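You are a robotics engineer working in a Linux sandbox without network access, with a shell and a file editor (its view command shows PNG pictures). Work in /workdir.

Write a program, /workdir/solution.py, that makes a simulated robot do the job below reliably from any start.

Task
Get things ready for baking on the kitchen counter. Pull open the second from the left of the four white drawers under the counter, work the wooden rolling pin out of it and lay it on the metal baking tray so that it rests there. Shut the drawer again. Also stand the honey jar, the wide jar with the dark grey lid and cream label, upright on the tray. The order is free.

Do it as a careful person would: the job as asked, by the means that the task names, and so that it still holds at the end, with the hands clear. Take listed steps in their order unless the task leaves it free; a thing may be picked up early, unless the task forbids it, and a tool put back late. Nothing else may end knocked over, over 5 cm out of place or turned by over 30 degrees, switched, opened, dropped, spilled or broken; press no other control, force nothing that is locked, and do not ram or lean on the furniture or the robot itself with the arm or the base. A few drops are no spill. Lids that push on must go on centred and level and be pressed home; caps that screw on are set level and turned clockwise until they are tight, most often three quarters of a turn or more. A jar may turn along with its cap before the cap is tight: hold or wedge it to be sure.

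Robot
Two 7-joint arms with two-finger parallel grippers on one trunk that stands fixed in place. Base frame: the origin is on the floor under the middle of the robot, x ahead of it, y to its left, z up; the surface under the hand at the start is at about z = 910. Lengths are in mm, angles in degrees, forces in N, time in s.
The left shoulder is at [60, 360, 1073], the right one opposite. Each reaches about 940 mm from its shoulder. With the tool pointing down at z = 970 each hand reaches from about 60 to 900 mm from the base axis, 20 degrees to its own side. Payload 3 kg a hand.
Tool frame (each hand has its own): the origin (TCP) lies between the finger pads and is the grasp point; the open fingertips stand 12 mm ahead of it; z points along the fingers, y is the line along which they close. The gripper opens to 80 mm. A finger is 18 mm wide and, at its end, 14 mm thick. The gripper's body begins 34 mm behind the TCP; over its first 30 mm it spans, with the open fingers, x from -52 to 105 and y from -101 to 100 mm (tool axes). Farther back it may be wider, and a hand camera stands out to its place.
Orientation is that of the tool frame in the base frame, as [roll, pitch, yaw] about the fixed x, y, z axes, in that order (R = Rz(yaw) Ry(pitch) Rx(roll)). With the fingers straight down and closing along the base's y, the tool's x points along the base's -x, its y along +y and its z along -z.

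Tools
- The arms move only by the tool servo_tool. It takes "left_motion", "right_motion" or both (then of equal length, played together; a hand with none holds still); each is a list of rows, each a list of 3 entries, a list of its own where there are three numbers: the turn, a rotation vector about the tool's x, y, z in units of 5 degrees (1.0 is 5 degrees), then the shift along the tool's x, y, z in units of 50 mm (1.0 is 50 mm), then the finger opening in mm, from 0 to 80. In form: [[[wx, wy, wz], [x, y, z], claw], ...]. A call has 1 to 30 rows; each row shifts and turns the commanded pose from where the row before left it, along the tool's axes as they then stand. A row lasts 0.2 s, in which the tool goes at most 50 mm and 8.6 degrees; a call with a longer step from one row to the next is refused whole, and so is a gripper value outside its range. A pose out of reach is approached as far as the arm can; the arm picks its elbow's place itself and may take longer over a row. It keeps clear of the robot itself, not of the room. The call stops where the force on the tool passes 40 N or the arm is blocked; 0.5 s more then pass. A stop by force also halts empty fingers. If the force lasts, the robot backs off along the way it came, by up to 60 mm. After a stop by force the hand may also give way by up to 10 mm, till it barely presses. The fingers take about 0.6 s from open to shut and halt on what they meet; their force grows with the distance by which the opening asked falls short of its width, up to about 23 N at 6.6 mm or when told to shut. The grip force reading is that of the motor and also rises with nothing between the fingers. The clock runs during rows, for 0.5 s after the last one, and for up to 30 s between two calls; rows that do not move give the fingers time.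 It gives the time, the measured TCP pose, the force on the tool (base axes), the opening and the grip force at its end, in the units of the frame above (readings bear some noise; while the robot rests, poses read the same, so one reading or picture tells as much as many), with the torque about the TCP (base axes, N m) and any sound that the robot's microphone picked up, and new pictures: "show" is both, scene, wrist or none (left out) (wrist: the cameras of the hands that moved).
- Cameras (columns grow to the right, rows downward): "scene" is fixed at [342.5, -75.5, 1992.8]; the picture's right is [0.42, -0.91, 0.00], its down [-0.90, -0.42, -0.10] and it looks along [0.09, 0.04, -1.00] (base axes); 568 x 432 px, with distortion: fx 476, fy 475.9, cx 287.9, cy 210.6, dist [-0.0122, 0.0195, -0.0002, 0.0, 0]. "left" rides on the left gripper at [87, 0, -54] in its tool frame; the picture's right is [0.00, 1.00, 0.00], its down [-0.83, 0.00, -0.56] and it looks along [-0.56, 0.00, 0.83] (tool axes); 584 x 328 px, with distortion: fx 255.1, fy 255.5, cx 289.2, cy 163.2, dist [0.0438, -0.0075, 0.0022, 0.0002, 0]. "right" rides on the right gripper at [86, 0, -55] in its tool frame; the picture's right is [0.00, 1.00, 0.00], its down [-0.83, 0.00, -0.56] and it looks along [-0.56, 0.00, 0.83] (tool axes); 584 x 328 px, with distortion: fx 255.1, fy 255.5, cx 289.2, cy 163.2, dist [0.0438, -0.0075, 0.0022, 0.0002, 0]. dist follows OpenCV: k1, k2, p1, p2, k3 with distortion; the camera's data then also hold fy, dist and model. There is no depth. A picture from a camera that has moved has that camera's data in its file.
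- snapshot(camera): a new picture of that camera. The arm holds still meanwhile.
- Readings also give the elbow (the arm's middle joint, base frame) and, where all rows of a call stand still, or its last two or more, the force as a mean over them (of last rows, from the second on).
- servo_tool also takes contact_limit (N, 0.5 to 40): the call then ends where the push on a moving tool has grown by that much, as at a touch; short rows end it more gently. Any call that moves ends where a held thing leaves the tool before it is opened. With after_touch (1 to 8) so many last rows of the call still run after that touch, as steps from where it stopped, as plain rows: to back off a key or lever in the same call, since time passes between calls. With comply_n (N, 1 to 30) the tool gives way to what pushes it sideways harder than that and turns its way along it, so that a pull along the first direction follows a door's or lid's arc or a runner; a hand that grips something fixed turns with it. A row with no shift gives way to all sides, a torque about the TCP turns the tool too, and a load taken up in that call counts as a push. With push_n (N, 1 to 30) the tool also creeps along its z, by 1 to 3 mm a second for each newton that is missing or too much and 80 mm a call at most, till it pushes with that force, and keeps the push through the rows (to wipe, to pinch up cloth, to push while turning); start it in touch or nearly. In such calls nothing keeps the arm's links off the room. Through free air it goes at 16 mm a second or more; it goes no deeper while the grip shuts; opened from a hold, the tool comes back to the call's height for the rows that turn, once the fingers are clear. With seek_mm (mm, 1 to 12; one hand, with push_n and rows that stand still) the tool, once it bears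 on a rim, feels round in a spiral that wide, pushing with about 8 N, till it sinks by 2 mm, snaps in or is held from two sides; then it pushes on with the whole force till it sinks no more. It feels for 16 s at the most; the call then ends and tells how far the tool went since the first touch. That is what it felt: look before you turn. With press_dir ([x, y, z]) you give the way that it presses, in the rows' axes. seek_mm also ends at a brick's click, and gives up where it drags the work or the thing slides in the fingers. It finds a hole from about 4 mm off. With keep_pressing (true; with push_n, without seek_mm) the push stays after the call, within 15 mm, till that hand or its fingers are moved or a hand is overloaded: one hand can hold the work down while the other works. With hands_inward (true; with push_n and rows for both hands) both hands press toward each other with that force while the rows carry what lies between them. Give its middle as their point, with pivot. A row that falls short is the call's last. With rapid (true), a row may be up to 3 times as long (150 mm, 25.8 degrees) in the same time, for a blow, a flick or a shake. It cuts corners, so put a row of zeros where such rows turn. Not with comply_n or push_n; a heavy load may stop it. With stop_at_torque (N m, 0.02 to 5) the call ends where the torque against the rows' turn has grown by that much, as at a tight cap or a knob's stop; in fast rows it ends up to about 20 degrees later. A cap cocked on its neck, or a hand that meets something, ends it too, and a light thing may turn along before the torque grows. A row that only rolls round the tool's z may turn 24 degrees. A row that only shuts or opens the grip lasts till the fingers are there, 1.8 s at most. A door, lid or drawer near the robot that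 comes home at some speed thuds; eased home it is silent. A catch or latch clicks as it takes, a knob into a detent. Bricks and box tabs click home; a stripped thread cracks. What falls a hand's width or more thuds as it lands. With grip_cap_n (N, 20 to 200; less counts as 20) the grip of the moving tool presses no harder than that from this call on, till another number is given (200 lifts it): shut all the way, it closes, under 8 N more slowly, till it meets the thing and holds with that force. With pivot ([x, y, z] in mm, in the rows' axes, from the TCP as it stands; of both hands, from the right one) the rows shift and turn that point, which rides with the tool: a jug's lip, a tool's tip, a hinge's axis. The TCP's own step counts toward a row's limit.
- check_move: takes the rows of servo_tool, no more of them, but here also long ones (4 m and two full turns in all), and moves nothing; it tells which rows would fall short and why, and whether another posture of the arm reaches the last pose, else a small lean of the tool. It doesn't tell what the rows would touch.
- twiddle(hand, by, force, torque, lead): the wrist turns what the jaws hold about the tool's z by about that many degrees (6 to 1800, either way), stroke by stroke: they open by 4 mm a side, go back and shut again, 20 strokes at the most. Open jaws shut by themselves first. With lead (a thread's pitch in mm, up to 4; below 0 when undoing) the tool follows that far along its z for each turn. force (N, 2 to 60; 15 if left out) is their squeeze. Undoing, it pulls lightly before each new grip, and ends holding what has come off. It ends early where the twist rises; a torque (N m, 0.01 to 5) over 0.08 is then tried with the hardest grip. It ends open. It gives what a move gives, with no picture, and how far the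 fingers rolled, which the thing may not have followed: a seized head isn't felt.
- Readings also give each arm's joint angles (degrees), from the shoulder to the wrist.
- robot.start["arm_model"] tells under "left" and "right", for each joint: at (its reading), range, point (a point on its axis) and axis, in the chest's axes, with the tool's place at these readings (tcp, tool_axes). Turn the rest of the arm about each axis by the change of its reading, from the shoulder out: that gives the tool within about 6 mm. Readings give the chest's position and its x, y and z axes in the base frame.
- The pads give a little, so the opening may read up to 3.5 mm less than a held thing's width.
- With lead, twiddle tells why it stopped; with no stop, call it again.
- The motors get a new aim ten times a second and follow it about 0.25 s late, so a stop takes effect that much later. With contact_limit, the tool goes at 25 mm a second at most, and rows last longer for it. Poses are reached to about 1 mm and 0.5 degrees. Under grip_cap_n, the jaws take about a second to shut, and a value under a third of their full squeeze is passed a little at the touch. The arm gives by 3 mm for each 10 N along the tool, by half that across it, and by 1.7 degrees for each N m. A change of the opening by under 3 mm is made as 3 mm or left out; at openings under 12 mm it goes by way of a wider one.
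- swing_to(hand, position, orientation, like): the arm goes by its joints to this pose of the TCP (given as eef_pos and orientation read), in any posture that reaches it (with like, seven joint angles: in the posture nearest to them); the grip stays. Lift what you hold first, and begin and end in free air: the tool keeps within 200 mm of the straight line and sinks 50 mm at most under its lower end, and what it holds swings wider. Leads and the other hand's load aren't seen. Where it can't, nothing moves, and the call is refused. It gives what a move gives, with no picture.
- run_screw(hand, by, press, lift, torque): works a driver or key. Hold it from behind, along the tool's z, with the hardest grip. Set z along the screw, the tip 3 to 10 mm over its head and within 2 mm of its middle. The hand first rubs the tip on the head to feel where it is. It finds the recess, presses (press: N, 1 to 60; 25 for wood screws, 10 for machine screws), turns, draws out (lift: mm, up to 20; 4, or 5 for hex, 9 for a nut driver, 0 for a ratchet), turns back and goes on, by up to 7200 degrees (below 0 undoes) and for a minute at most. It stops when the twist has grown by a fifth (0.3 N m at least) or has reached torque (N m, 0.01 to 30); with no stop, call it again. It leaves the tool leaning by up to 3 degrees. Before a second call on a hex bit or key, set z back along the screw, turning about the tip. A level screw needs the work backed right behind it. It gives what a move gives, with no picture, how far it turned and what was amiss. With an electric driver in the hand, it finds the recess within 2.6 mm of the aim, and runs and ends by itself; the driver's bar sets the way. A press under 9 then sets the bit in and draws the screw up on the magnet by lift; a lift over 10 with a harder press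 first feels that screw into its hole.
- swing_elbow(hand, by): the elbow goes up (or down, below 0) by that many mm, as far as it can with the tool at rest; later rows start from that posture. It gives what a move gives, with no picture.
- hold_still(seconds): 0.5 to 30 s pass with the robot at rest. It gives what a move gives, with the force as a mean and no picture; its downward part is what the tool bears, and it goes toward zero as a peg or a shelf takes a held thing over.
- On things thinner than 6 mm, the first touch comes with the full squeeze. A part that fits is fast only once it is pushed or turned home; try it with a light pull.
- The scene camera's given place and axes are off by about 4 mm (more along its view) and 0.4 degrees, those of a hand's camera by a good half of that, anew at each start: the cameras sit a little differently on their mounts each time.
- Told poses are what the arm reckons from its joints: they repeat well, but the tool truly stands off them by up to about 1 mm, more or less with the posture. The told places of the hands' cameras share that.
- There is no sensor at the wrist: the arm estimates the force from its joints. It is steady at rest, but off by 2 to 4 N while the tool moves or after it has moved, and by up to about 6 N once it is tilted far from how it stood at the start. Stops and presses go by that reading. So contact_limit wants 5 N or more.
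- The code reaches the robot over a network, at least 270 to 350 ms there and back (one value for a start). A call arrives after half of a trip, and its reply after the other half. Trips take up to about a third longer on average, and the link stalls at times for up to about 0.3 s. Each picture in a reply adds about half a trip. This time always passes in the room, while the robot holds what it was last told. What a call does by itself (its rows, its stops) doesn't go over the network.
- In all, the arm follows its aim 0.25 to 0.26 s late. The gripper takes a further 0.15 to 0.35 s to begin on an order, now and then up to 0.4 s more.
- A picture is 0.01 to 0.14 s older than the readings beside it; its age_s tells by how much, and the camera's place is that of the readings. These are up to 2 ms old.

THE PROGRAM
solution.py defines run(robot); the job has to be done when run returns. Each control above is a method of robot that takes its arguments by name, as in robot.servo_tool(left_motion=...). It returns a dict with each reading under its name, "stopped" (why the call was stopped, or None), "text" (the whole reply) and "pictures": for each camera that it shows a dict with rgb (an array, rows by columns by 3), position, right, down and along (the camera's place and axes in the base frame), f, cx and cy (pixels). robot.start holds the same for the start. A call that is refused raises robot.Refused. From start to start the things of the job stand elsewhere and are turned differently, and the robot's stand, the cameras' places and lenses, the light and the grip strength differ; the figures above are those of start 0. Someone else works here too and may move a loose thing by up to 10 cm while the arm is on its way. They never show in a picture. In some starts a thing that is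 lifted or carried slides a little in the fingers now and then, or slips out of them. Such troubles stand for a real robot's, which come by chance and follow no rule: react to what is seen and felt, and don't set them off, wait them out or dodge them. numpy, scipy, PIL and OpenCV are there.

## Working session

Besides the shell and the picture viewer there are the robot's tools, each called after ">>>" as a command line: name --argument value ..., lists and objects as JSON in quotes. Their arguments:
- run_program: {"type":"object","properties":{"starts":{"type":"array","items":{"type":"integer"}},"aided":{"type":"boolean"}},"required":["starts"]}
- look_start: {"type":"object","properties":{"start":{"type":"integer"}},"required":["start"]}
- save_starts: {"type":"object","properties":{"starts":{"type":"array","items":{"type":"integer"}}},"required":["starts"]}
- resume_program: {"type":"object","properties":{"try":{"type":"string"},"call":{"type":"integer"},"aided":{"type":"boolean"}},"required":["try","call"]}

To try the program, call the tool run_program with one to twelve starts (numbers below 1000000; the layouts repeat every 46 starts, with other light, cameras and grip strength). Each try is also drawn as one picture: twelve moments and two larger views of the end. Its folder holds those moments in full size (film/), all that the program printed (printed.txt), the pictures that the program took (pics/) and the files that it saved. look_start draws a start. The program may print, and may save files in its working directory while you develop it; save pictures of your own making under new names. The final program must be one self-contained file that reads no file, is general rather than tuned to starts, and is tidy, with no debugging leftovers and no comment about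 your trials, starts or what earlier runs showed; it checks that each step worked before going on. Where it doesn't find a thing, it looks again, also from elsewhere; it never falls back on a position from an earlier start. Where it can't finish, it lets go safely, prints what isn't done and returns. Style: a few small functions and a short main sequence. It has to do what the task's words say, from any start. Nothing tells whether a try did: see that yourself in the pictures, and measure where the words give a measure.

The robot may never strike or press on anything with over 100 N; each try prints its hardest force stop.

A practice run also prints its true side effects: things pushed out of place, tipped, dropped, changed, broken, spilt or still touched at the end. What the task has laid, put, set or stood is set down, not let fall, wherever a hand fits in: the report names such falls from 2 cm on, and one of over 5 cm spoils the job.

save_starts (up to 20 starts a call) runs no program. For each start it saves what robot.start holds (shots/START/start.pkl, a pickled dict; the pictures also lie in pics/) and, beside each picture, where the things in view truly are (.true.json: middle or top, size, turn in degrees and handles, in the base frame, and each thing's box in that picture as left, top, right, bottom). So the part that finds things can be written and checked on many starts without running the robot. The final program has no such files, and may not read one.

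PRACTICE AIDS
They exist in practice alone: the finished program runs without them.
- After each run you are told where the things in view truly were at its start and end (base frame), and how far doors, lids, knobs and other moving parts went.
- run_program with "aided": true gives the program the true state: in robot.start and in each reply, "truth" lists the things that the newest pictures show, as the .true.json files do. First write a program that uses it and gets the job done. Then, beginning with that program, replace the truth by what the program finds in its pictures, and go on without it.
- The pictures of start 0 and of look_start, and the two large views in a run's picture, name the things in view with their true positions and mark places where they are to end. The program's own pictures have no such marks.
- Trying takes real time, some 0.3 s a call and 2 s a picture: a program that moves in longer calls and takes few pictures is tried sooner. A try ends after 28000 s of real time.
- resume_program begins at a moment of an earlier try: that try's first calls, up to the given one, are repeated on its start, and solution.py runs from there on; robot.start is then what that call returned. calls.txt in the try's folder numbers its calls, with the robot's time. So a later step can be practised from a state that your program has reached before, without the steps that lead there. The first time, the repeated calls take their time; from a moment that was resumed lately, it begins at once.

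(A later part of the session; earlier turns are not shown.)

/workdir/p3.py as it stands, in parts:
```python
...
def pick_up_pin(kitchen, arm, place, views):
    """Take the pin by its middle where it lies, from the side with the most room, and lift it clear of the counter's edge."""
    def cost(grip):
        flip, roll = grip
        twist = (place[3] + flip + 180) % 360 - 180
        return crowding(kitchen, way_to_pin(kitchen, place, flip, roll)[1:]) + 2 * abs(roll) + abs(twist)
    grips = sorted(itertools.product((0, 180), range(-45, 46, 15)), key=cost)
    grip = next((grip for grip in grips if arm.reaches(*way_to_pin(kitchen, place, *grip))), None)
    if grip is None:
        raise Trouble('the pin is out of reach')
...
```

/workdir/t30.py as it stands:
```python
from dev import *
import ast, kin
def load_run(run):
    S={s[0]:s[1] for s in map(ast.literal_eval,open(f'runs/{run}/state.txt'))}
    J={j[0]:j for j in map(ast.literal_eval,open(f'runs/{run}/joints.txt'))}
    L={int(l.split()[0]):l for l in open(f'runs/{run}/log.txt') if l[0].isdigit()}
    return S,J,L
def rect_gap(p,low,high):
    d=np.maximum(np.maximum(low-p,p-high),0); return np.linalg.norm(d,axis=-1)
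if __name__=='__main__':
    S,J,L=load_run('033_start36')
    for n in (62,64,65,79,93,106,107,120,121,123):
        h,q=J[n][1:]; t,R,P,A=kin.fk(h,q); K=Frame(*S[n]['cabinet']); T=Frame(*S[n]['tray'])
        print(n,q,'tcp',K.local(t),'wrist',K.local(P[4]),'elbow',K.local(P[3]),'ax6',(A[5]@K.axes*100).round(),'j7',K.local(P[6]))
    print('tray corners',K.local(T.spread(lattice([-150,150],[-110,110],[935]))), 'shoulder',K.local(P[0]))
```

```bash
cd /workdir && cat p1.py p2.py
```

```text
"""Stand the honey jar on the baking tray, fetch the rolling pin from the drawer onto it, shut the drawer.

Lengths are in mm and angles in degrees. The cabinet's frame has its origin on the floor under the
knob of the shut drawer, x into the counter and y to the left; the drawer's frame slides out with it.
"""
import itertools

import cv2
import numpy as np
from scipy.spatial.transform import Rotation

# Sizes of the furniture and of the things.
COUNTER_TOP, COUNTER_UNDERSIDE = 910, 830
FRONT_X, FRONT_WIDTH, FRONT_FOOT, KNOB_Z = 23, 315, 676, 760
DRAWER_PANEL_X, DRAWER_PANEL_TOP, DRAWER_TRAVEL = 41, 824, 358
DRAWER_FLOOR, DRAWER_WALL_TOP, DRAWER_HALF_WIDTH, DRAWER_INSIDE_X = 701, 794, 123, 49
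TRAY_HALF, TRAY_FLOOR, TRAY_RIM = np.array([150, 110]), 917, 935
JAR_RADIUS, JAR_HEIGHT, LID_RADIUS = 34, 105, 31
BARREL_RADIUS, BARREL_HALF, HANDLE_RADIUS, PIN_HALF = 23, 110, 10, 180
COOKER_LID_Z, COOKER_LID_RADIUS, COOKER_RADIUS = 1115, 125, 157
ROBOT_TABLE_X = 160

BRIGHT, WARM, GREEN = range(3)
UP = np.array([0., 0., 1.])
FIXED = (0, 0, 1)


# ---------------------------------------------------------------- geometry

def turn(axis, angle):
    return Rotation.from_euler(axis, angle, degrees=True).as_matrix()


def placed(poses, points):
    """The points (m, 3) carried by each of the level poses (n, 3: x, y, yaw), as (n, m, 3)."""
    x, y, yaw = np.asarray(poses, float).T[:, :, None]
    cos, sin = np.cos(np.radians(yaw)), np.sin(np.radians(yaw))
    px, py, pz = np.asarray(points, float).T
    return np.stack([x + cos * px - sin * py, y + sin * px + cos * py, pz + 0 * x], -1)


class Frame:
    """A level frame, given by its origin and yaw in the base frame."""

    def __init__(self, x, y, yaw):
        self.origin, self.yaw, self.axes = np.array([x, y, 0.]), yaw, turn('z', yaw)

    def __call__(self, x, y, z=0.):
        return self.origin + self.axes @ [x, y, z]

    def spread(self, points):
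        return points @ self.axes.T + self.origin

    def local(self, points):
        return (np.asarray(points) - self.origin) @ self.axes

    def shifted(self, x, y, yaw=0.):
        return Frame(*self(x, y)[:2], self.yaw + yaw)

    def compose(self, poses):
        """Level poses given in this frame, in the base frame."""
        return np.c_[poses[:, :2] @ self.axes[:2, :2].T + self.origin[:2], poses[:, 2] + self.yaw]


def bearing(vector):
    return np.degrees(np.arctan2(vector[1], vector[0]))


def lattice(*axes):
    return np.array(list(itertools.product(*axes)), float)


# ---------------------------------------------------------------- seeing

class View:
    """A picture as layers of log brightness, warmth and greenness that can be read at places in the room."""

    def __init__(self, camera, covered=()):
        self.camera, self.eye = camera, np.array(camera['position'], float)
        red, green, blue = cv2.split(np.log(cv2.GaussianBlur(camera['rgb'].astype(np.float32), (0, 0), .7) + 4))
        layers = cv2.merge([(red + green + blue) / 3, red - blue, green - (red + blue) / 2])
        self.layers = cv2.resize(layers, None, fx=2, fy=2)
        hidden = np.ones(self.layers.shape[:2], np.uint8)
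        hidden[2:-2, 2:-2] = 0
        for corners in covered:
            cv2.fillConvexPoly(hidden, cv2.convexHull(np.stack(self.pixels(corners), -1)), 1)
        self.layers[hidden > 0] = np.nan

    def pixels(self, points):
        cam = self.camera
        x, y, depth = np.moveaxis((points - self.eye) @ np.transpose([cam['right'], cam['down'], cam['along']]), -1, 0)
        x, y = x / np.maximum(depth, 1), y / np.maximum(depth, 1)
        k1, k2, p1, p2, k3 = cam['dist']
        r2 = np.minimum(x * x + y * y, 3)
        gain = 1 + r2 * (k1 + r2 * (k2 + r2 * k3))
        u = cam['cx'] + cam['f'] * (x * gain + 2 * p1 * x * y + p2 * (r2 + 2 * x * x))
        v = cam['cy'] + cam['fy'] * (y * gain + 2 * p2 * x * y + p1 * (r2 + 2 * y * y))
        return (2 * u + 1).astype(np.int32), (2 * v + 1).astype(np.int32)

    def at(self, points, layer=slice(None)):
        """The layers' values where the points show; NaN where they don't."""
        u, v = self.pixels(points)
        rows, columns = self.layers.shape[:2]
        return self.layers[v.clip(0, rows - 1), u.clip(0, columns - 1), layer]


def seen_mean(values, least=1):
    """Mean of the seen values along the last axis, as if `least` of them had been seen at the fewest."""
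    return np.nansum(values, -1) / np.maximum(np.isfinite(values).sum(-1), least)


def contrast(views, poses, high, low, layer, full):
    """For each pose, how well the layer is greater at the points `high` than at `low`: -1 to 1."""
    high, low = placed(poses, high), placed(poses, low)
    steps = [np.clip((view.at(high, layer) - view.at(low, layer)) / full, -1, 1) for view in views]
    return seen_mean(np.stack(steps, -1))


def best_fit(score, *spans, seeds=4):
    """Where the score peaks, and the peak: a grid over the spans (low, high, step), then ever finer ones."""
    grid = lattice(*[np.arange(low, high + step / 2, step) for low, high, step in spans])
    values = np.concatenate([score(part) for part in np.array_split(grid, len(grid) // 1500 + 1)])
    around = lattice(*[(0, -1, 1, -2, 2) if high > low else (0,) for low, high, _ in spans]) * [s[2] for s in spans]
    peaks = []
    for best in grid[np.argsort(-values)[:seeds]]:
        for scale in (.5, .5, .25, .12):
            values = score(best + scale * around)
            best = best + scale * around[values.argmax()]
        peaks.append((best, values.max()))
    return max(peaks, key=lambda peak: peak[1])


def dark_line(views, poses, points, across):
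    sides = points - across, points + across
    return np.minimum(*[contrast(views, poses, side, points, BRIGHT, .5) for side in sides])


def counter_edge_score(views, poses):
    """The wooden edge against the white fronts, and the gap under the drawers."""
    along = np.arange(-780, 480, 15)
    edge = lattice([0], along, [COUNTER_UNDERSIDE])
    wood = contrast(views, poses, edge + [5, 0, 0], edge - [5, 0, 0], WARM, .25)
    return wood.mean(1) + dark_line(views, poses, lattice([FRONT_X], along, [FRONT_FOOT]), [0, 0, 12]).mean(1)


def fronts_score(views, poses):
    """The gaps between the drawer fronts, and the green post to the left of the first."""
    heights = np.arange(690, 790, 8)
    gaps = lattice([FRONT_X], FRONT_WIDTH * np.array([-1.5, -.5, .5, 1.5]), heights)
    post = lattice([FRONT_X], 1.5 * FRONT_WIDTH + np.array([15, 40]), heights)
    green = contrast(views, poses, post, post - [0, 60, 0], GREEN, .25)
    return dark_line(views, poses, gaps, [0, 7, 0]).mean(1) + green.mean(1)


def find_cabinet(views):
    """The cabinet's frame, and whether the views leave no doubt of it."""
    def facing(lines):
        yaw, distance = lines.T
        return np.c_[distance * np.cos(np.radians(yaw)), distance * np.sin(np.radians(yaw)), yaw]
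    line, edge = best_fit(lambda lines: counter_edge_score(views, facing(lines)), (-80, 80, 1), (330, 800, 4))
    counter = Frame(*facing(line[None])[0])
    shift, fronts = best_fit(lambda shifts: fronts_score(views, counter.compose(shifts)), FIXED, (-700, 700, 2), FIXED)
    note('cabinet', edge, fronts)
    return counter.shifted(*shift), edge > .7 and fronts > .9


def refine_cabinet(view, cabinet):
    """The cabinet's frame from a close view of the gaps beside the shut drawer; None if they aren't there."""
    gaps = lattice([FRONT_X], [-FRONT_WIDTH / 2, FRONT_WIDTH / 2], np.arange(690, 810, 3))

    def score(shifts):
        poses = cabinet.compose(shifts)
        return sum(contrast([view], poses, gaps + [0, side, 0], gaps, BRIGHT, 1.5) for side in (-7, -5, 5, 7)).mean(1)
    shift, value = best_fit(score, (-14, 14, 2), (-14, 14, 2), FIXED)
    note('front', *shift, value)
    return cabinet.shifted(*shift) if value > .5 else None


def find_opening(view, cabinet):
    """How far the drawer is out, by the line between its white front and its wooden inside; None if unseen."""
    edge = lattice([DRAWER_PANEL_X], np.arange(-110, 111, 10), [DRAWER_PANEL_TOP])

    def score(shifts):
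        return contrast([view], cabinet.compose(shifts), edge + [3, 0, 0], edge - [3, 0, 0], WARM, .6).mean(1)
    shift, value = best_fit(score, (-380, -55, 1), FIXED, FIXED)
    note('opening', -shift[0], value)
    return -shift[0] if value > .4 else None


def tray_outline(inset):
    long, short = TRAY_HALF - inset
    return np.r_[lattice(np.linspace(-125, 125, 11), [-short, short], [TRAY_RIM - 2]),
                 lattice([-long, long], np.linspace(-85, 85, 8), [TRAY_RIM - 2])]


def tray_score(views, poses, width):
    """A grey rectangle of the tray's size on the wooden counter."""
    return contrast(views, poses, tray_outline(-width), tray_outline(width), WARM, .25).mean(1)


def refine_tray(views, rough, scope):
    spans = (-scope, scope, scope / 5), (-scope, scope, scope / 5), (-.4 * scope, .4 * scope, scope / 10)
    shift, value = best_fit(lambda shifts: tray_score(views, rough.compose(shifts), 5), *spans)
    return rough.shifted(*shift), value


def search_area(cabinet, near, step):
    """Spans over the whole counter, or over a hand's width or so around a place."""
    if near is None:
        return (20, 520, step), (-600, 350, step)
    return [(middle - 125, middle + 125, step) for middle in cabinet.local([*near[:2], 0])[:2]]


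def find_tray(views, cabinet, near=None):
    """The tray's frame, and how well it fits."""
    spans = *search_area(cabinet, near, 14), (0, 174, 6)
    rough, _ = best_fit(lambda shifts: tray_score(views, cabinet.compose(shifts), 14), *spans)
    return refine_tray(views, cabinet.shifted(*rough), 15)


def ring(radius, z, count=24):
    angles = np.linspace(0, 2 * np.pi, count, endpoint=False)
    return np.c_[radius * np.cos(angles), radius * np.sin(angles), np.full(count, z)]


def ramp(values, low, high):
    return np.clip((values - low) / (high - low), 0, 1)


def wood_colour(view, cabinet):
    counter = lattice(np.arange(20, 480, 20), np.arange(-450, 200, 20), [COUNTER_TOP])
    return np.nanmedian(view.at(cabinet.spread(counter)), 0)


def jar_score(view, wood, spots, width):
    """A dark grey disc at the lid's height with a sharp rim, over a cream label where that shows."""
    poses = np.c_[spots, bearing((view.eye[:2] - spots).T)]
    top = COUNTER_TOP + JAR_HEIGHT
    lid = view.at(placed(poses, np.r_[ring(LID_RADIUS - 7, top, 12), ring(10, top, 4)])) - wood
    grey = (ramp(-lid[..., BRIGHT], .1, .3) * ramp(-lid[..., WARM], .04, .12) * ramp(lid[..., WARM], -.7, -.5)
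            * ramp(-abs(lid[..., GREEN] + .04), -.12, -.06))
    step = view.at(placed(poses, ring(LID_RADIUS + width, top))) - view.at(placed(poses, ring(LID_RADIUS - width, top)))
    rim = np.tanh(abs(step[..., BRIGHT]) / .5 + step[..., WARM] / .2)
    side = view.at(placed(poses, lattice([JAR_RADIUS - 3], [-14, 0, 14], COUNTER_TOP + np.array([25, 40, 55])))) - wood
    cream = seen_mean(ramp(-abs(side[..., WARM] - .13), -.25, -.15) * ramp(-abs(side[..., GREEN] - .03), -.14, -.07))
    from_above = 1 - ramp((np.linalg.norm(view.eye[:2] - spots, axis=1) - LID_RADIUS) / (view.eye[2] - top), .15, .3)
    return grey.mean(1) * rim.mean(1) * np.maximum(cream, from_above)


def find_jar(views, cabinet, near=None):
    """Where the honey jar stands (x, y); None if it is not seen."""
    woods = [wood_colour(view, cabinet) for view in views]

    def score(spots, width):
        spots = spots @ cabinet.axes[:2, :2].T + cabinet.origin[:2]
        scores = [jar_score(view, wood, spots, width) for view, wood in zip(views, woods)]
        return seen_mean(np.stack(scores, -1), min(2, len(views)))
    rough, value = best_fit(lambda spots: score(spots, 5), *search_area(cabinet, near, 5))
    spot, _ = best_fit(lambda spots: score(spots, 1.5), *[(c - 6, c + 6, 1) for c in rough])
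    note('jar', value)
    return cabinet(*spot)[:2] if value > (.3 if len(views) > 1 else .45) else None


def find_cooker(views, cabinet):
    """The middle (x, y) of the rice cooker, by its bluish glass lid in a cream rim."""
    woods = [wood_colour(view, cabinet) for view in views]
    inner, outer = ring(COOKER_LID_RADIUS - 15, COOKER_LID_Z + 4), ring(COOKER_LID_RADIUS + 15, COOKER_LID_Z - 15)

    def score(spots):
        poses = cabinet.compose(np.c_[spots, np.zeros(len(spots))])
        glass = placed(poses, inner * [.7, .7, 1])
        lid = np.concatenate([view.at(glass) - wood for view, wood in zip(views, woods)], 1)
        blue = ramp(-lid[..., WARM], .2, .35) * ramp(-abs(lid[..., GREEN]), -.12, -.06)
        return seen_mean(blue, 12) * contrast(views, poses, outer, inner, WARM, .4).mean(1)
    spot, value = best_fit(score, (100, 520, 10), (-800, 500, 10))
    note('cooker', value)
    return cabinet(*spot)[:2] if value > .25 else None


def pin_axis(yaw, pitch=0.):
    yaw, pitch = np.radians(yaw), np.radians(pitch)
    return np.stack([np.cos(yaw) * np.cos(pitch), np.sin(yaw) * np.cos(pitch), -np.sin(pitch)], -1)


def pin_score(view, middles, axes, margin):
    """The pin's outline: lighter or warmer inside than a margin beyond, along its sides and at the barrel's ends."""
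    across = np.cross(view.eye - middles, axes)
    across /= np.linalg.norm(across, axis=1, keepdims=True)
    frames = np.stack([axes, across, np.cross(axes, across)], 1)

    def step(inside, outside):
        a, b = [view.at(middles[:, None] + places @ frames) for places in (inside, outside)]
        return np.tanh((a - b)[..., BRIGHT] / .3 + np.maximum((a - b)[..., WARM], 0) / .3)
    stations = np.r_[np.arange(-102, 103, 12), np.arange(120, 175, 10), -np.arange(120, 175, 10)]
    radii = np.where(abs(stations) < BARREL_HALF, BARREL_RADIUS, HANDLE_RADIUS)
    inner, outer = np.c_[stations, radii * .6, radii * .8], np.c_[stations, radii + margin, 0 * radii]
    left, right = step(inner, outer), step(inner * [1, -1, 1], outer * [1, -1, 1])
    shoulders = lattice([-1, 1], [-17, -14, 14, 17], [1])
    ends = step(shoulders * [BARREL_HALF - 5, 1, 16], shoulders * [BARREL_HALF + 4, 1, 16])
    return seen_mean(left + right + np.minimum(left, right), 20) / 3 + seen_mean(ends, 4) / 5


def find_pin(views, frame, x, y, z, yaw, pitch=FIXED, margin=1.5):
    """The pin's place (x, y, z, yaw, pitch) in the frame, searched over the spans given, and how well it fits."""
    def score(places):
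        middles, axes = frame.spread(places[:, :3]), pin_axis(places[:, 3] + frame.yaw, places[:, 4])
        return np.mean([pin_score(view, middles, axes, margin) for view in views], 0)
    return best_fit(score, x, y, z, yaw, pitch, seeds=8)


# ---------------------------------------------------------------- moving

class Trouble(Exception):
    """A step has not worked."""


def tool(heading, tilt=0., spin=0.):
    """Tool axes: fingers down, then tipped toward the heading. The camera is behind them, at spin 180 ahead."""
    return turn('z', heading) @ turn('y', -tilt) @ np.diag([-1., 1., -1.]) @ turn('z', spin)


class Arm:
    """One arm. A pose is (position, axes) of the tool in the base frame; a way is a series of poses."""
    REACH, EASY_REACH, CAMERA_PLACE, CAMERA_TILT = 943, 918, np.array([87., 0., -54.]), 34
    DOWN_POSTURE, REACHING_POSTURE = [0, -20, 0, 120, 0, 80, 0], [0, 10, 0, 100, 0, 20, -180]

    def __init__(self, robot, name):
        self.robot, self.name, self.side = robot, name, 1 if name == 'left' else -1
        self.shoulder = np.array([60., 360. * self.side, 1073.])
        self.reply, self.claw = robot.start, 80

    @property
    def pose(self):
        return np.array(self.reply[self.name + '_eef_pos']), turn('xyz', self.reply[self.name + '_orientation'])

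    @property
    def gap(self):
        return self.reply[self.name + '_finger_gap']

    def distance(self, place):
        return np.linalg.norm(place[:2] - self.shoulder[:2])

    def rows(self, way, step, angle):
        (position, axes), rows = self.pose, []
        for target, target_axes in way:
            spin = Rotation.from_matrix(axes.T @ target_axes).as_rotvec()
            count = int(max(np.linalg.norm(target - position) / step, np.degrees(np.linalg.norm(spin)) / angle)) + 1
            for _ in range(count):
                shift = (target - position) @ axes
                rows.append([list(np.degrees(spin) / count / 5), list(shift / count / 50), float(self.claw)])
                axes = axes @ Rotation.from_rotvec(spin / count).as_matrix()
            position = target
        return rows

    def reaches(self, *way):
        reply = self.robot.check_move(**{self.name + '_motion': self.rows(way, 4000, 360)})
        return 'every row is in reach' in reply['text']

    def move(self, *way, step=45, **options):
        """Follow the way at `step` mm a row, and tell whether the tool got to its end."""
        rows = self.rows(way, step, np.clip(step / 4, 1.5, 8))
        for first in range(0, len(rows), 30):
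            self.reply = self.robot.servo_tool(**{self.name + '_motion': rows[first:first + 30]}, **options)
            if self.reply['stopped']:
                return False
        (position, axes), (target, target_axes) = self.pose, way[-1]
        return np.linalg.norm(position - target) < 8 and Rotation.from_matrix(axes.T @ target_axes).magnitude() < .06

    def go(self, *way, **options):
        """Follow the way, which has to succeed."""
        if not self.move(*way, **options):
            raise Trouble(f'the {self.name} arm was stopped short')

    def grip(self, claw):
        self.claw = claw
        self.reply = self.robot.servo_tool(**{self.name + '_motion': [[[0, 0, 0], [0, 0, 0], float(claw)]] * 2})

    def swing(self, position, axes, posture):
        angles = list(Rotation.from_matrix(axes).as_euler('xyz', degrees=True))
        try:
            self.reply = self.robot.swing_to(hand=self.name, position=list(position), orientation=angles, like=posture)
        except self.robot.Refused:
            self.move((position, axes))

    def within_reach(self, place, limit):
        """The place, pulled level toward the shoulder till it is no farther from it than the limit."""
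        return np.r_[place[:2] + (self.shoulder[:2] - place[:2]) * max(0, 1 - limit / self.distance(place)), place[2:]]

    def park(self):
        place = np.array([330., 520. * self.side, 1250.])
        if np.linalg.norm(self.pose[0] - place) > 20 and self.pose[0][2] > 1100:
            self.swing(place, tool(20 * self.side), self.DOWN_POSTURE)

    def aim(self, eye, target, limit=680):
        """Bring the camera to the eye, or as near to it as is handy, looking at the target."""
        position = eye
        for _ in range(3):
            sight = target - eye
            axes = tool(bearing(sight), np.degrees(np.arctan2(np.linalg.norm(sight[:2]), -sight[2])) - self.CAMERA_TILT)
            position = self.within_reach(eye - axes @ self.CAMERA_PLACE, limit)
            eye = position + axes @ self.CAMERA_PLACE
        self.move((position, axes))

    def boxes(self, *corners):
        """Sets of corners given in the tool's frame, in the base frame."""
        position, axes = self.pose
        return [position + box @ axes.T for box in corners]

    def look(self, covered=()):
        """A view from the hand, leaving out its own fingers and the boxes given."""
        half = self.gap / 2
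        finger = np.r_[lattice([-12, 12], [half - 1, half + 17], [14, -8]),
                       lattice([-14, 14], [half, half + 28], [-34])]
        picture = self.robot.snapshot(camera=self.name)['pictures'][self.name]
        return View(picture, [*self.boxes(finger, finger * [1, -1, 1]), *covered])
```

```bash
cd /workdir && python - <<'E'
s=open('p3.py').read()
old='''    """Take the pin by its middle where it lies, from the side with the most room, and lift it clear of the counter's edge."""'''
new='''    """Take the pin by its middle where it lies, from the side with the most room, and lift it clear of the counter."""'''
assert old in s
s=s.replace(old,new)
open('p3.py','w').write(s)
E
awk 'length>120{print FILENAME": "FNR": "length}' p1.py p2.py p3.py; sed -n 285,320p p3.py; ls runs | tail -5; python lg.py 036_start36 | cut -c1-220 | tail -150
```

```text
        kitchen.cabinet = refine_cabinet(arm.look(), kitchen.cabinet) or kitchen.cabinet
    arm.move(at_knob(kitchen.opening), step=5, contact_limit=8)
    arm.grip(0)
    check_grip(arm, KNOB_WIDTH, 'knob')
    if target > 0:
        arm.move(at_knob(max(60, kitchen.opening)), at_knob(target), step=10)
    else:
        arm.move(at_knob(min(60, kitchen.opening)), at_knob(min(20, kitchen.opening)), step=10)
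        arm.move(at_knob(-13), step=2, contact_limit=15 + 6 * kitchen.failures)
    check_grip(arm, KNOB_WIDTH, 'knob')
    kitchen.opening = max(-kitchen.cabinet.local(arm.pose[0])[0], 0)
    arm.grip(56)
    way = knob_way(kitchen, kitchen.opening, lean)[2::-1]
    arm.move(way[0], step=15)
    arm.move(*way[1:])


def slide_by_edge(kitchen, target):
    """Slide the open drawer on by the top edge of its front, with the shut fingers behind it or before it."""
    cabinet, outward = kitchen.cabinet, target > kitchen.opening
    touch, clear = (DRAWER_PANEL_X + FINGER_HALF, 18) if outward else (FRONT_X - FINGER_HALF, -18)
    start, end = touch - kitchen.opening + clear, touch - target
    places = (start, 1100), (start, 850), (start, HOOK_Z), (end, HOOK_Z), (end + clear, HOOK_Z), (end + clear, 930)
    clear_hands(kitchen)
    for y, arm in itertools.product((0, -60, 60, -120, 120), kitchen.by_distance(cabinet.origin)[::-1]):
        way = [(cabinet(x, y, z), tool(cabinet.yaw)) for x, z in places]
        if arm.reaches(*way):
            break
    else:
        raise Trouble("the drawer's edge is out of reach")
    note('edge', arm.name, y)
    arm.claw = 0
    arm.go(*way[:2], step=40)
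    arm.go(way[2], step=5, contact_limit=8)
    arm.move(way[3], step=12)
    arm.go(*way[4:], step=25)
033_start38
034_start38
035_start38
036_start33
036_start36
39 snap L slide_by_knob
  # front -4.76 1.24 0.0 2.1
40 L slide_by_knob 91 [478 -247 759] [132 47 96] F [2 0 5] gap 56
41 L [g slide_by_knob] 92 [478 -247 760] [132 47 96] F [3 0 4] gap 25
42 L slide_by_knob 97 [359 -131 762] [142 36 111] F [4 -4 8] gap 25
43 L [g slide_by_knob] 99 [359 -130 762] [142 36 111] F [4 -2 3] gap 56
44 L slide_by_knob 101 [341 -143 798] [150 32 118] F [3 -1 1] gap 56
45 L slide_by_knob 103 [357 -126 1139] [-180 0 134] F [1 -1 1] gap 56
46 swing L [park] 107 [331 520 1250] [180 0 -160] F [0 0 0] gap 56
  # edge L 0.0
48 L slide_by_edge 114 [406 -178 849] [-180 0 135] F [0 -1 2] gap 0
49 L slide_by_edge 116 [408 -178 814] [-180 0 134] F [0 0 3] gap 0
50 L slide_by_edge 120 [297 -67 815] [180 0 135] F [1 -1 1] gap 0
51 L slide_by_edge 122 [310 -80 930] [-180 0 135] F [-1 -1 1] gap 0
52 snap L slide_by_edge (drawer [405 -176 731] 310) (pin [424 -198 724] -135 [701 747])
  # opening 308.88 0.99
53 L withdraw 124 [310 -81 1020] [-180 0 135] F [-1 -1 0] gap 0
54 L withdraw 126 [310 -81 1200] [-180 0 134] F [1 -1 1] gap 0
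55 swing L [park] 129 [330 519 1251] [-180 0 -160] F [-1 0 2] gap 0
56 check L pin_plan row 9 10 (row 9: the arm is stretched; 56 mm and 0°; no clear posture reaches the last pose from here)
58 L aim 134 [531 24 1324] [-180 18 83] F [-1 -1 0] gap 0
  # pin plan R 0.0
  # room -7.24 84.45
60 swing L [park] 137 [330 520 1250] [-180 0 -160] F [0 -2 3] gap 0
61 L see_pin_in_drawer 141 [377 -152 998] [180 -10 134] F [0 1 1] gap 66
62 snap L see_pin_in_drawer
63 L see_pin_in_drawer 143 [381 -152 890] [-180 0 135] F [0 0 4] gap 66
64 snap L see_pin_in_drawer
  # pin 232.5 -3.0 724.0 0.0 0.0 0.79
65 L take_pin 147 [426 -198 758] [-179 8 135] F [-2 0 2] gap 66
66 L take_pin 149 [424 -198 726] [-179 8 135] F [0 -2 3] gap 66
67 L [g take_pin] 152 [424 -198 726] [-179 8 135] F [0 -2 2] gap 45
68 L take_pin 153 [428 -199 726] [180 8 135] F [-3 1 0] gap 45
69 L draw_pin_out 155 [428 -200 758] [180 7 135] F [0 -1 1] gap 29 stopped in row 7 (L hand): the held thing L the tool
lay_pin: the pin did not come out of the drawer
70 L [g let_go] 156 [428 -200 760] [180 7 135] F [0 0 4] gap 0
71 L withdraw 158 [428 -199 804] [180 7 135] F [0 -2 1] gap 0
72 L withdraw 161 [407 -177 1140] [180 0 135] F [-1 1 0] gap 0
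73 swing L [park] 164 [330 520 1250] [-180 0 -160] F [1 0 0] gap 0
74 R aim 166 [397 -379 1254] [-180 -1 135] F [0 0 0] gap 80
75 snap R survey (drawer [406 -176 731] 310) (pin [413 -215 724] -135 [693 756])
76 R aim 168 [418 -472 1274] [180 11 135] F [1 0 -1] gap 80
77 snap R survey
78 R aim 170 [254 -634 1273] [180 11 135] F [1 0 0] gap 80
79 snap R survey
  # tray 0.71
  # jar 0.81
  # cooker 0.55
  # fallen on counter 703.77 -238.5 940.0 80.28 0.0 0.49
80 swing R [park] 174 [330 -520 1250] [-180 0 160] F [2 0 0] gap 80
81 L aim 179 [312 -169 1106] [180 -13 160] F [-3 1 0] gap 0
82 snap L pin_over_drawer
83 L aim 182 [361 -132 1106] [-180 -15 134] F [-1 0 1] gap 0
84 snap L pin_over_drawer
85 L aim 184 [400 -86 1107] [-180 -13 110] F [-1 -1 1] gap 0
86 snap L pin_over_drawer
87 swing L [park] 188 [330 520 1250] [180 0 -160] F [0 0 2] gap 0
  # fallen in drawer 238.0 -24.0 721.6 0.0 -2.96 0.89
88 check L pin_plan row 9 10 (row 9: the arm is stretched; 59 mm and 0°; no clear posture reaches the last pose from here)
90 L aim 208 [532 25 1328] [180 18 84] F [-2 0 1] gap 0
  # pin plan R 0.0
  # room -5.91 84.45
92 swing L [park] 212 [329 521 1250] [-180 0 -160] F [-2 -1 1] gap 0
93 L see_pin_in_drawer 216 [384 -152 999] [180 -10 135] F [-2 1 0] gap 66
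94 snap L see_pin_in_drawer
95 L see_pin_in_drawer 219 [384 -153 890] [-180 0 135] F [-3 2 2] gap 66
96 snap L see_pin_in_drawer
  # pin 235.0 -23.28 724.0 0.0 0.0 0.79
97 L take_pin 222 [416 -211 758] [-171 8 136] F [-1 -1 2] gap 66
98 L take_pin 225 [412 -215 726] [-170 8 136] F [1 -1 2] gap 66
99 L [g take_pin] 227 [412 -215 726] [-170 8 136] F [1 1 4] gap 45
100 L take_pin 229 [429 -199 727] [-180 8 135] F [-1 -1 -4] gap 45
101 L draw_pin_out 236 [474 -153 805] [180 2 135] F [-2 -1 -3] gap 45
102 L draw_pin_out 243 [389 -67 845] [180 -4 135] F [-1 -3 -2] gap 45
103 L draw_pin_out 244 [386 -64 846] [180 -4 135] F [0 -1 -3] gap 45
104 L draw_pin_out 246 [385 -63 991] [180 8 135] F [-2 -1 -3] gap 45
  # pass L 90.0
106 L pass_pin 252 [354 -125 837] [-180 8 -136] F [1 -1 -1] gap 45
107 L set_down 257 [352 -124 806] [180 8 -135] F [-3 1 0] gap 45 stopped in row 19 (L hand): touch
108 L [g set_pin_down] 259 [352 -124 806] [180 8 -135] F [-2 0 1] gap 58
109 L set_pin_down 261 [352 -124 847] [180 8 -135] F [0 -1 -1] gap 58
110 L withdraw 263 [353 -124 891] [180 8 -135] F [0 -1 1] gap 58
111 L withdraw 266 [353 -125 1141] [-180 0 135] F [-2 0 0] gap 58
112 swing L [park] 270 [330 521 1250] [-180 0 -160] F [0 -2 1] gap 58
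113 L aim 274 [316 -170 1107] [179 -14 160] F [-1 0 1] gap 58
114 snap L pin_over_drawer (pin [352 -122 804] -45 [773 835])
115 L aim 276 [361 -131 1105] [-179 -15 135] F [-4 -2 1] gap 58
116 snap L pin_over_drawer
117 L aim 278 [400 -86 1108] [180 -14 110] F [0 0 1] gap 58
118 snap L pin_over_drawer
119 swing L [park] 282 [330 520 1250] [180 0 -160] F [1 -2 2] gap 58
  # fallen in drawer 126.0 1.44 806.6 -90.0 -2.96 1.0
120 L aim 300 [532 24 1326] [180 18 84] F [-2 0 1] gap 58
121 check R pick_up_pin row 2 3 4 (row 2: joint 2 7; 24 mm and 1°; other)
  # grip 180.0 0.0 90.0 90.0
123 R pick_up_pin 305 [354 -119 1099] [-180 5 -135] F [1 1 -1] gap 62
124 snap R pick_up_pin
125 R pick_up_pin 308 [354 -118 917] [180 5 -135] F [0 -1 -2] gap 62
126 snap R pick_up_pin
  # near 126.0 2.16 808.1 -90.75 -3.32 0.89
127 R pick_up_pin 314 [355 -118 858] [-180 5 -136] F [0 -1 0] gap 62
128 R pick_up_pin 318 [352 -119 811] [-180 5 -136] F [1 -1 0] gap 62
129 R [g pick_up_pin] 321 [352 -119 811] [-180 4 -136] F [1 0 0] gap 45
130 R pick_up_pin 323 [352 -119 841] [-180 4 -136] F [0 -1 -5] gap 45
131 R pick_up_pin 330 [422 -193 1031] [180 8 135] F [1 -1 -6] gap 45
132 R lay_pin 334 [495 -401 991] [180 8 158] F [1 0 -4] gap 45
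133 snap L tray_has_moved (pin [493 -400 984] -104 [941 1026])
  # tray 0.34 0.34
134 R set_down 340 [494 -401 953] [180 8 158] F [1 -1 -3] gap 45 stopped in row 21 (R hand): touch
135 R [g set_pin_down] 341 [494 -401 953] [180 8 158] F [1 0 -1] gap 58
136 R set_pin_down 343 [494 -401 993] [180 8 159] F [0 -2 -1] gap 58
137 R withdraw 345 [482 -396 1082] [180 8 159] F [0 0 -1] gap 58
138 R withdraw 347 [482 -397 1200] [180 8 159] F [1 -1 -1] gap 58
139 snap L lay_pin (pin [492 -400 946] -111 [915 977])
140 snap R lay_pin
  # pin on tray -10.0 38.28 942.0 0.75 0.0 0.87
141 swing R [park] 350 [330 -520 1250] [-180 0 160] F [1 1 0] gap 58
142 swing L [park] 352 [330 520 1250] [-180 0 -160] F [0 -3 0] gap 58
  # edge L 0.0
144 L slide_by_edge 358 [257 -30 850] [-180 0 135] F [-1 -2 3] gap 0
145 L slide_by_edge 361 [260 -29 815] [-180 0 135] F [-2 0 0] gap 0
146 L slide_by_edge 365 [392 -161 814] [180 0 135] F [-2 0 2] gap 0
147 L slide_by_edge 367 [379 -150 931] [180 0 135] F [0 -2 0] gap 0
148 snap L slide_by_edge (drawer [526 -296 731] 140)
  # opening 136.62 1.0
149 L withdraw 369 [379 -150 1021] [-180 0 135] F [0 0 1] gap 0
150 L withdraw 371 [380 -150 1199] [180 0 135] F [-2 0 0] gap 0
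151 swing L [park] 374 [329 521 1250] [180 0 -160] F [0 -3 2] gap 0
  # knob L -30.0
153 L slide_by_knob 381 [366 -164 800] [150 32 118] F [1 0 2] gap 56
154 L slide_by_knob 383 [382 -153 760] [142 35 110] F [3 -1 2] gap 56
155 L [g slide_by_knob] 386 [383 -152 760] [142 35 110] F [3 1 3] gap 25
156 L slide_by_knob 389 [464 -233 759] [137 43 102] F [4 7 2] gap 25
157 L slide_by_knob 394 [482 -251 759] [133 47 97] F [1 0 1] gap 25 stopped in row 17 (L hand): touch
158 L [g slide_by_knob] 395 [482 -251 759] [133 47 97] F [1 0 1] gap 56
159 L slide_by_knob 398 [388 -190 799] [144 43 108] F [2 -2 2] gap 56
160 L slide_by_knob 401 [403 -174 1139] [-180 0 135] F [-1 -1 0] gap 56
161 swing L [park] 404 [330 520 1249] [180 0 -160] F [0 0 2] gap 56
162 R aim 406 [397 -379 1255] [-180 -1 135] F [2 0 0] gap 58
163 snap R survey (drawer [625 -395 731] 0)
164 R aim 408 [417 -472 1273] [180 11 135] F [0 -1 -1] gap 58
165 snap R survey
166 R aim 411 [254 -633 1274] [-180 11 135] F [2 -1 -2] gap 58
167 snap R survey
  # tray 0.61
  # jar 0.87
  # cooker 0.53
  # pin on tray -13.8 40.5 942.0 -1.14 0.0 1.11
168 swing R [park] 414 [330 -521 1250] [180 0 160] F [0 -1 -1] gap 58
Done.
```

```bash
cd /workdir && cat shim.py lg.py pv.py t31.py
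```

```text
import sys as _sys, time as _time
def note(*a):
    print('  #', *[x if isinstance(x, str) else round(float(x), 2) for x in a])
_J, _S = [], []
class _Log:
    def __init__(s, robot):
        s._r, s.start, s.Refused, s.n = robot, robot.start, robot.Refused, 0
        s.joints = _J
    def __getattr__(s, name):
        f = getattr(s._r, name)
        def call(**k):
            s.n += 1
            fr = _sys._getframe(1); who = []
            while fr and len(who) < 2:
                if fr.f_code.co_name not in ('move', 'go', 'call', '<genexpr>', '<listcomp>'): who.append(f'{fr.f_code.co_name}:{fr.f_lineno}')
                fr = fr.f_back
            fr = _sys._getframe(1)
            while fr and 'kitchen' not in fr.f_locals: fr = fr.f_back
            if fr:
                K = fr.f_locals['kitchen']
                _S.append((s.n, {k_: [*map(float, v.origin[:2]), float(v.yaw)] if isinstance(v, Frame) else np.asarray(v).tolist() for k_, v in vars(K).items() if k_ not in ('robot', 'arms')}, [float(a.claw) for a in K.arms]))
            try: r = f(**k)
            except s.Refused as e:
                print(s.n, name, who, 'REFUSED', e); raise
            h = k.get('hand') or k.get('camera') or ('left' if 'left_motion' in k else 'right')
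            if name == 'check_move':
                if 'every row' not in r['text']: print(s.n, 'check', h, who[-1], r['text'][-150:].replace('\n', ' '))
            elif name == 'snapshot':
                print(s.n, 'snap', h, who[-1], *[(t['name'], t['centre'], t.get('yaw'), t.get('foot_top_z') if 'pin' in t['name'] else t.get('tilt'), t.get('now')) for t in r.get('truth', []) if t['name'] in ('rolling pin', 'jar of honey', 'baking tray', 'second counter drawer')])
            else:
                print(s.n, name[:5], h, who[0] if who[0][:4] not in ('grip','swin') else who, r['clock'], r[h + '_eef_pos'], r[h + '_orientation'], 'F', r[h + '_contact_force'], 'gap', r[h + '_finger_gap'], r['stopped'] or '', *[l[l.find('can:') + 4:] for l in r['text'].split('\n') if 'out of reach' in l], ('SOUND ' + r['text'][r['text'].find('ound'):][:120]) if 'sound' in r['text'].lower() else '')
                s.joints.append((s.n, h, r[h + '_joint angles']))
            return r
        return call
_run = run
def run(robot):
    import io, contextlib
    buf = io.StringIO()
    try:
        with contextlib.redirect_stdout(buf): _run(_Log(robot))
    finally:
        open('log.txt', 'w').write(buf.getvalue()); open('state.txt', 'w').write('\n'.join(map(str, _S))); open('joints.txt', 'w').write('\n'.join(map(str, _J)))
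        print('\n'.join(l for l in buf.getvalue().split('\n') if l and not l[0].isdigit() and not l.startswith('  #')))
import sys,re
a,b=(int(sys.argv[2]),int(sys.argv[3])) if len(sys.argv)>3 else (0,10**6)
n=0; last={}
for l in open(f'/workdir/runs/{sys.argv[1]}/log.txt'):
    if l[0].isdigit(): n=int(l.split()[0])
    if a<=n<=b:
        l=l.rstrip().replace(', ',' ').replace("'",'').replace(' None','').replace('second counter ','').replace('baking ','').replace(' of honey','').replace('rolling ','').replace('right','R').replace('left','L').replace('servo ','')
        if l[0].isdigit():
            l=re.sub(r'-?\d+\.\d+',lambda m:str(round(float(m.group()))),l)
            l=re.sub(r':\d+','',l).replace(' at its end (1 is at the shoulder)','').replace('; another posture of the arm reaches the last pose','; other').replace('the arm would meet the','meets').replace('the force on the tool changed by as much as was asked','touch').replace(' degrees','°').replace('short by ','')
            l=re.sub(r'; the commanded pose.*','',l); l=re.sub(r'(check \w \w+) .*?(\(row|row)',r'\1 \2',l); l=l.replace('[swing ','[').replace('[grip ','[g ')
            if ' snap ' in l:
                for m in re.findall(r'\((\w+) (\[.*?)\)',l):
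                    if last.get(m[0])==m[1]: l=l.replace(f' ({m[0]} {m[1]})','')
                    last[m[0]]=m[1]
        print(l[:200])
import sys
from dev import *
from sh import sheet
run=sys.argv[1]; names=picnames(run)
sheet([f'/workdir/runs/{run}/pics/{names[int(n)]}.png' for n in sys.argv[4:]],'/workdir/v/t.png',int(sys.argv[2]),float(sys.argv[3]))
from t30 import *
import sys
seen={}
for r in sorted(glob.glob('runs/02[3-6]_*')+glob.glob('runs/03[0-9]_*')):
    run=os.path.basename(r)
    if not os.path.exists(r+'/state.txt'): continue
    S,J,L=load_run(run); best=None
    ts=np.array([ast.literal_eval(t) for t in re.findall(r"\('baking tray', (\[.*?\])",''.join(L.values()))]); moved=np.ptp(ts[:,:2],axis=0).max() if len(ts) else -1
    for n,(_,h,q) in J.items():
        if n not in S or not re.search('take_pin|draw_pin_out|rake_pin|see_pin|pick_up_pin|slide_by',L[n]) or 'park' in L[n]: continue
        t,R,P,A=kin.fk(h,q); K=Frame(*S[n]['cabinet']); T=Frame(*S[n]['tray'])
        pts=P[4]+np.outer([0,40,80],A[5])*(1 if h=='right' else -1)
        gt,gc=rect_gap(T.local(pts),np.array([-150,-110,910]),np.array([150,110,935])), rect_gap(K.local(pts),np.array([0,-900,830]),np.array([700,900,910]))
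        g=min(gt.min(),gc.min())
        c=K.local(T.spread(lattice([-150,150],[-110,110],[935]))); c=c[c[:,0].argmin()][:2]
        if best is None or g<best[0]: best=(round(g),run[:3]+run[9:].rjust(3,'_'),n,re.search('take|draw|rake|see|pick|slide_by_\\w+',L[n]).group(),h[0],'yaw',round(K.yaw),'op',round(S[n]['opening']),'T',gt.round(),'C',gc.round(),'w',K.local(P[4]).round(),'corner',c.round(),'mv',moved)
    lay=sid(run)%46
    if best and (lay not in seen or best[0]<seen[lay][0]): seen[lay]=best
for lay,b in sorted(seen.items(),key=lambda kv:kv[1][0])[:9]: print(lay,*[str(x).replace('.','').replace('  ',' ') if isinstance(x,np.ndarray) else x for x in b])
```

```bash
cd /workdir && for i in 1 2 3; do cp p$i.py p${i}_036.py; done && cat p1.py p2.py p3.py shim.py > solution.py && python -c "import ast;ast.parse(open('solution.py').read())"
```

```text
(no output)
```

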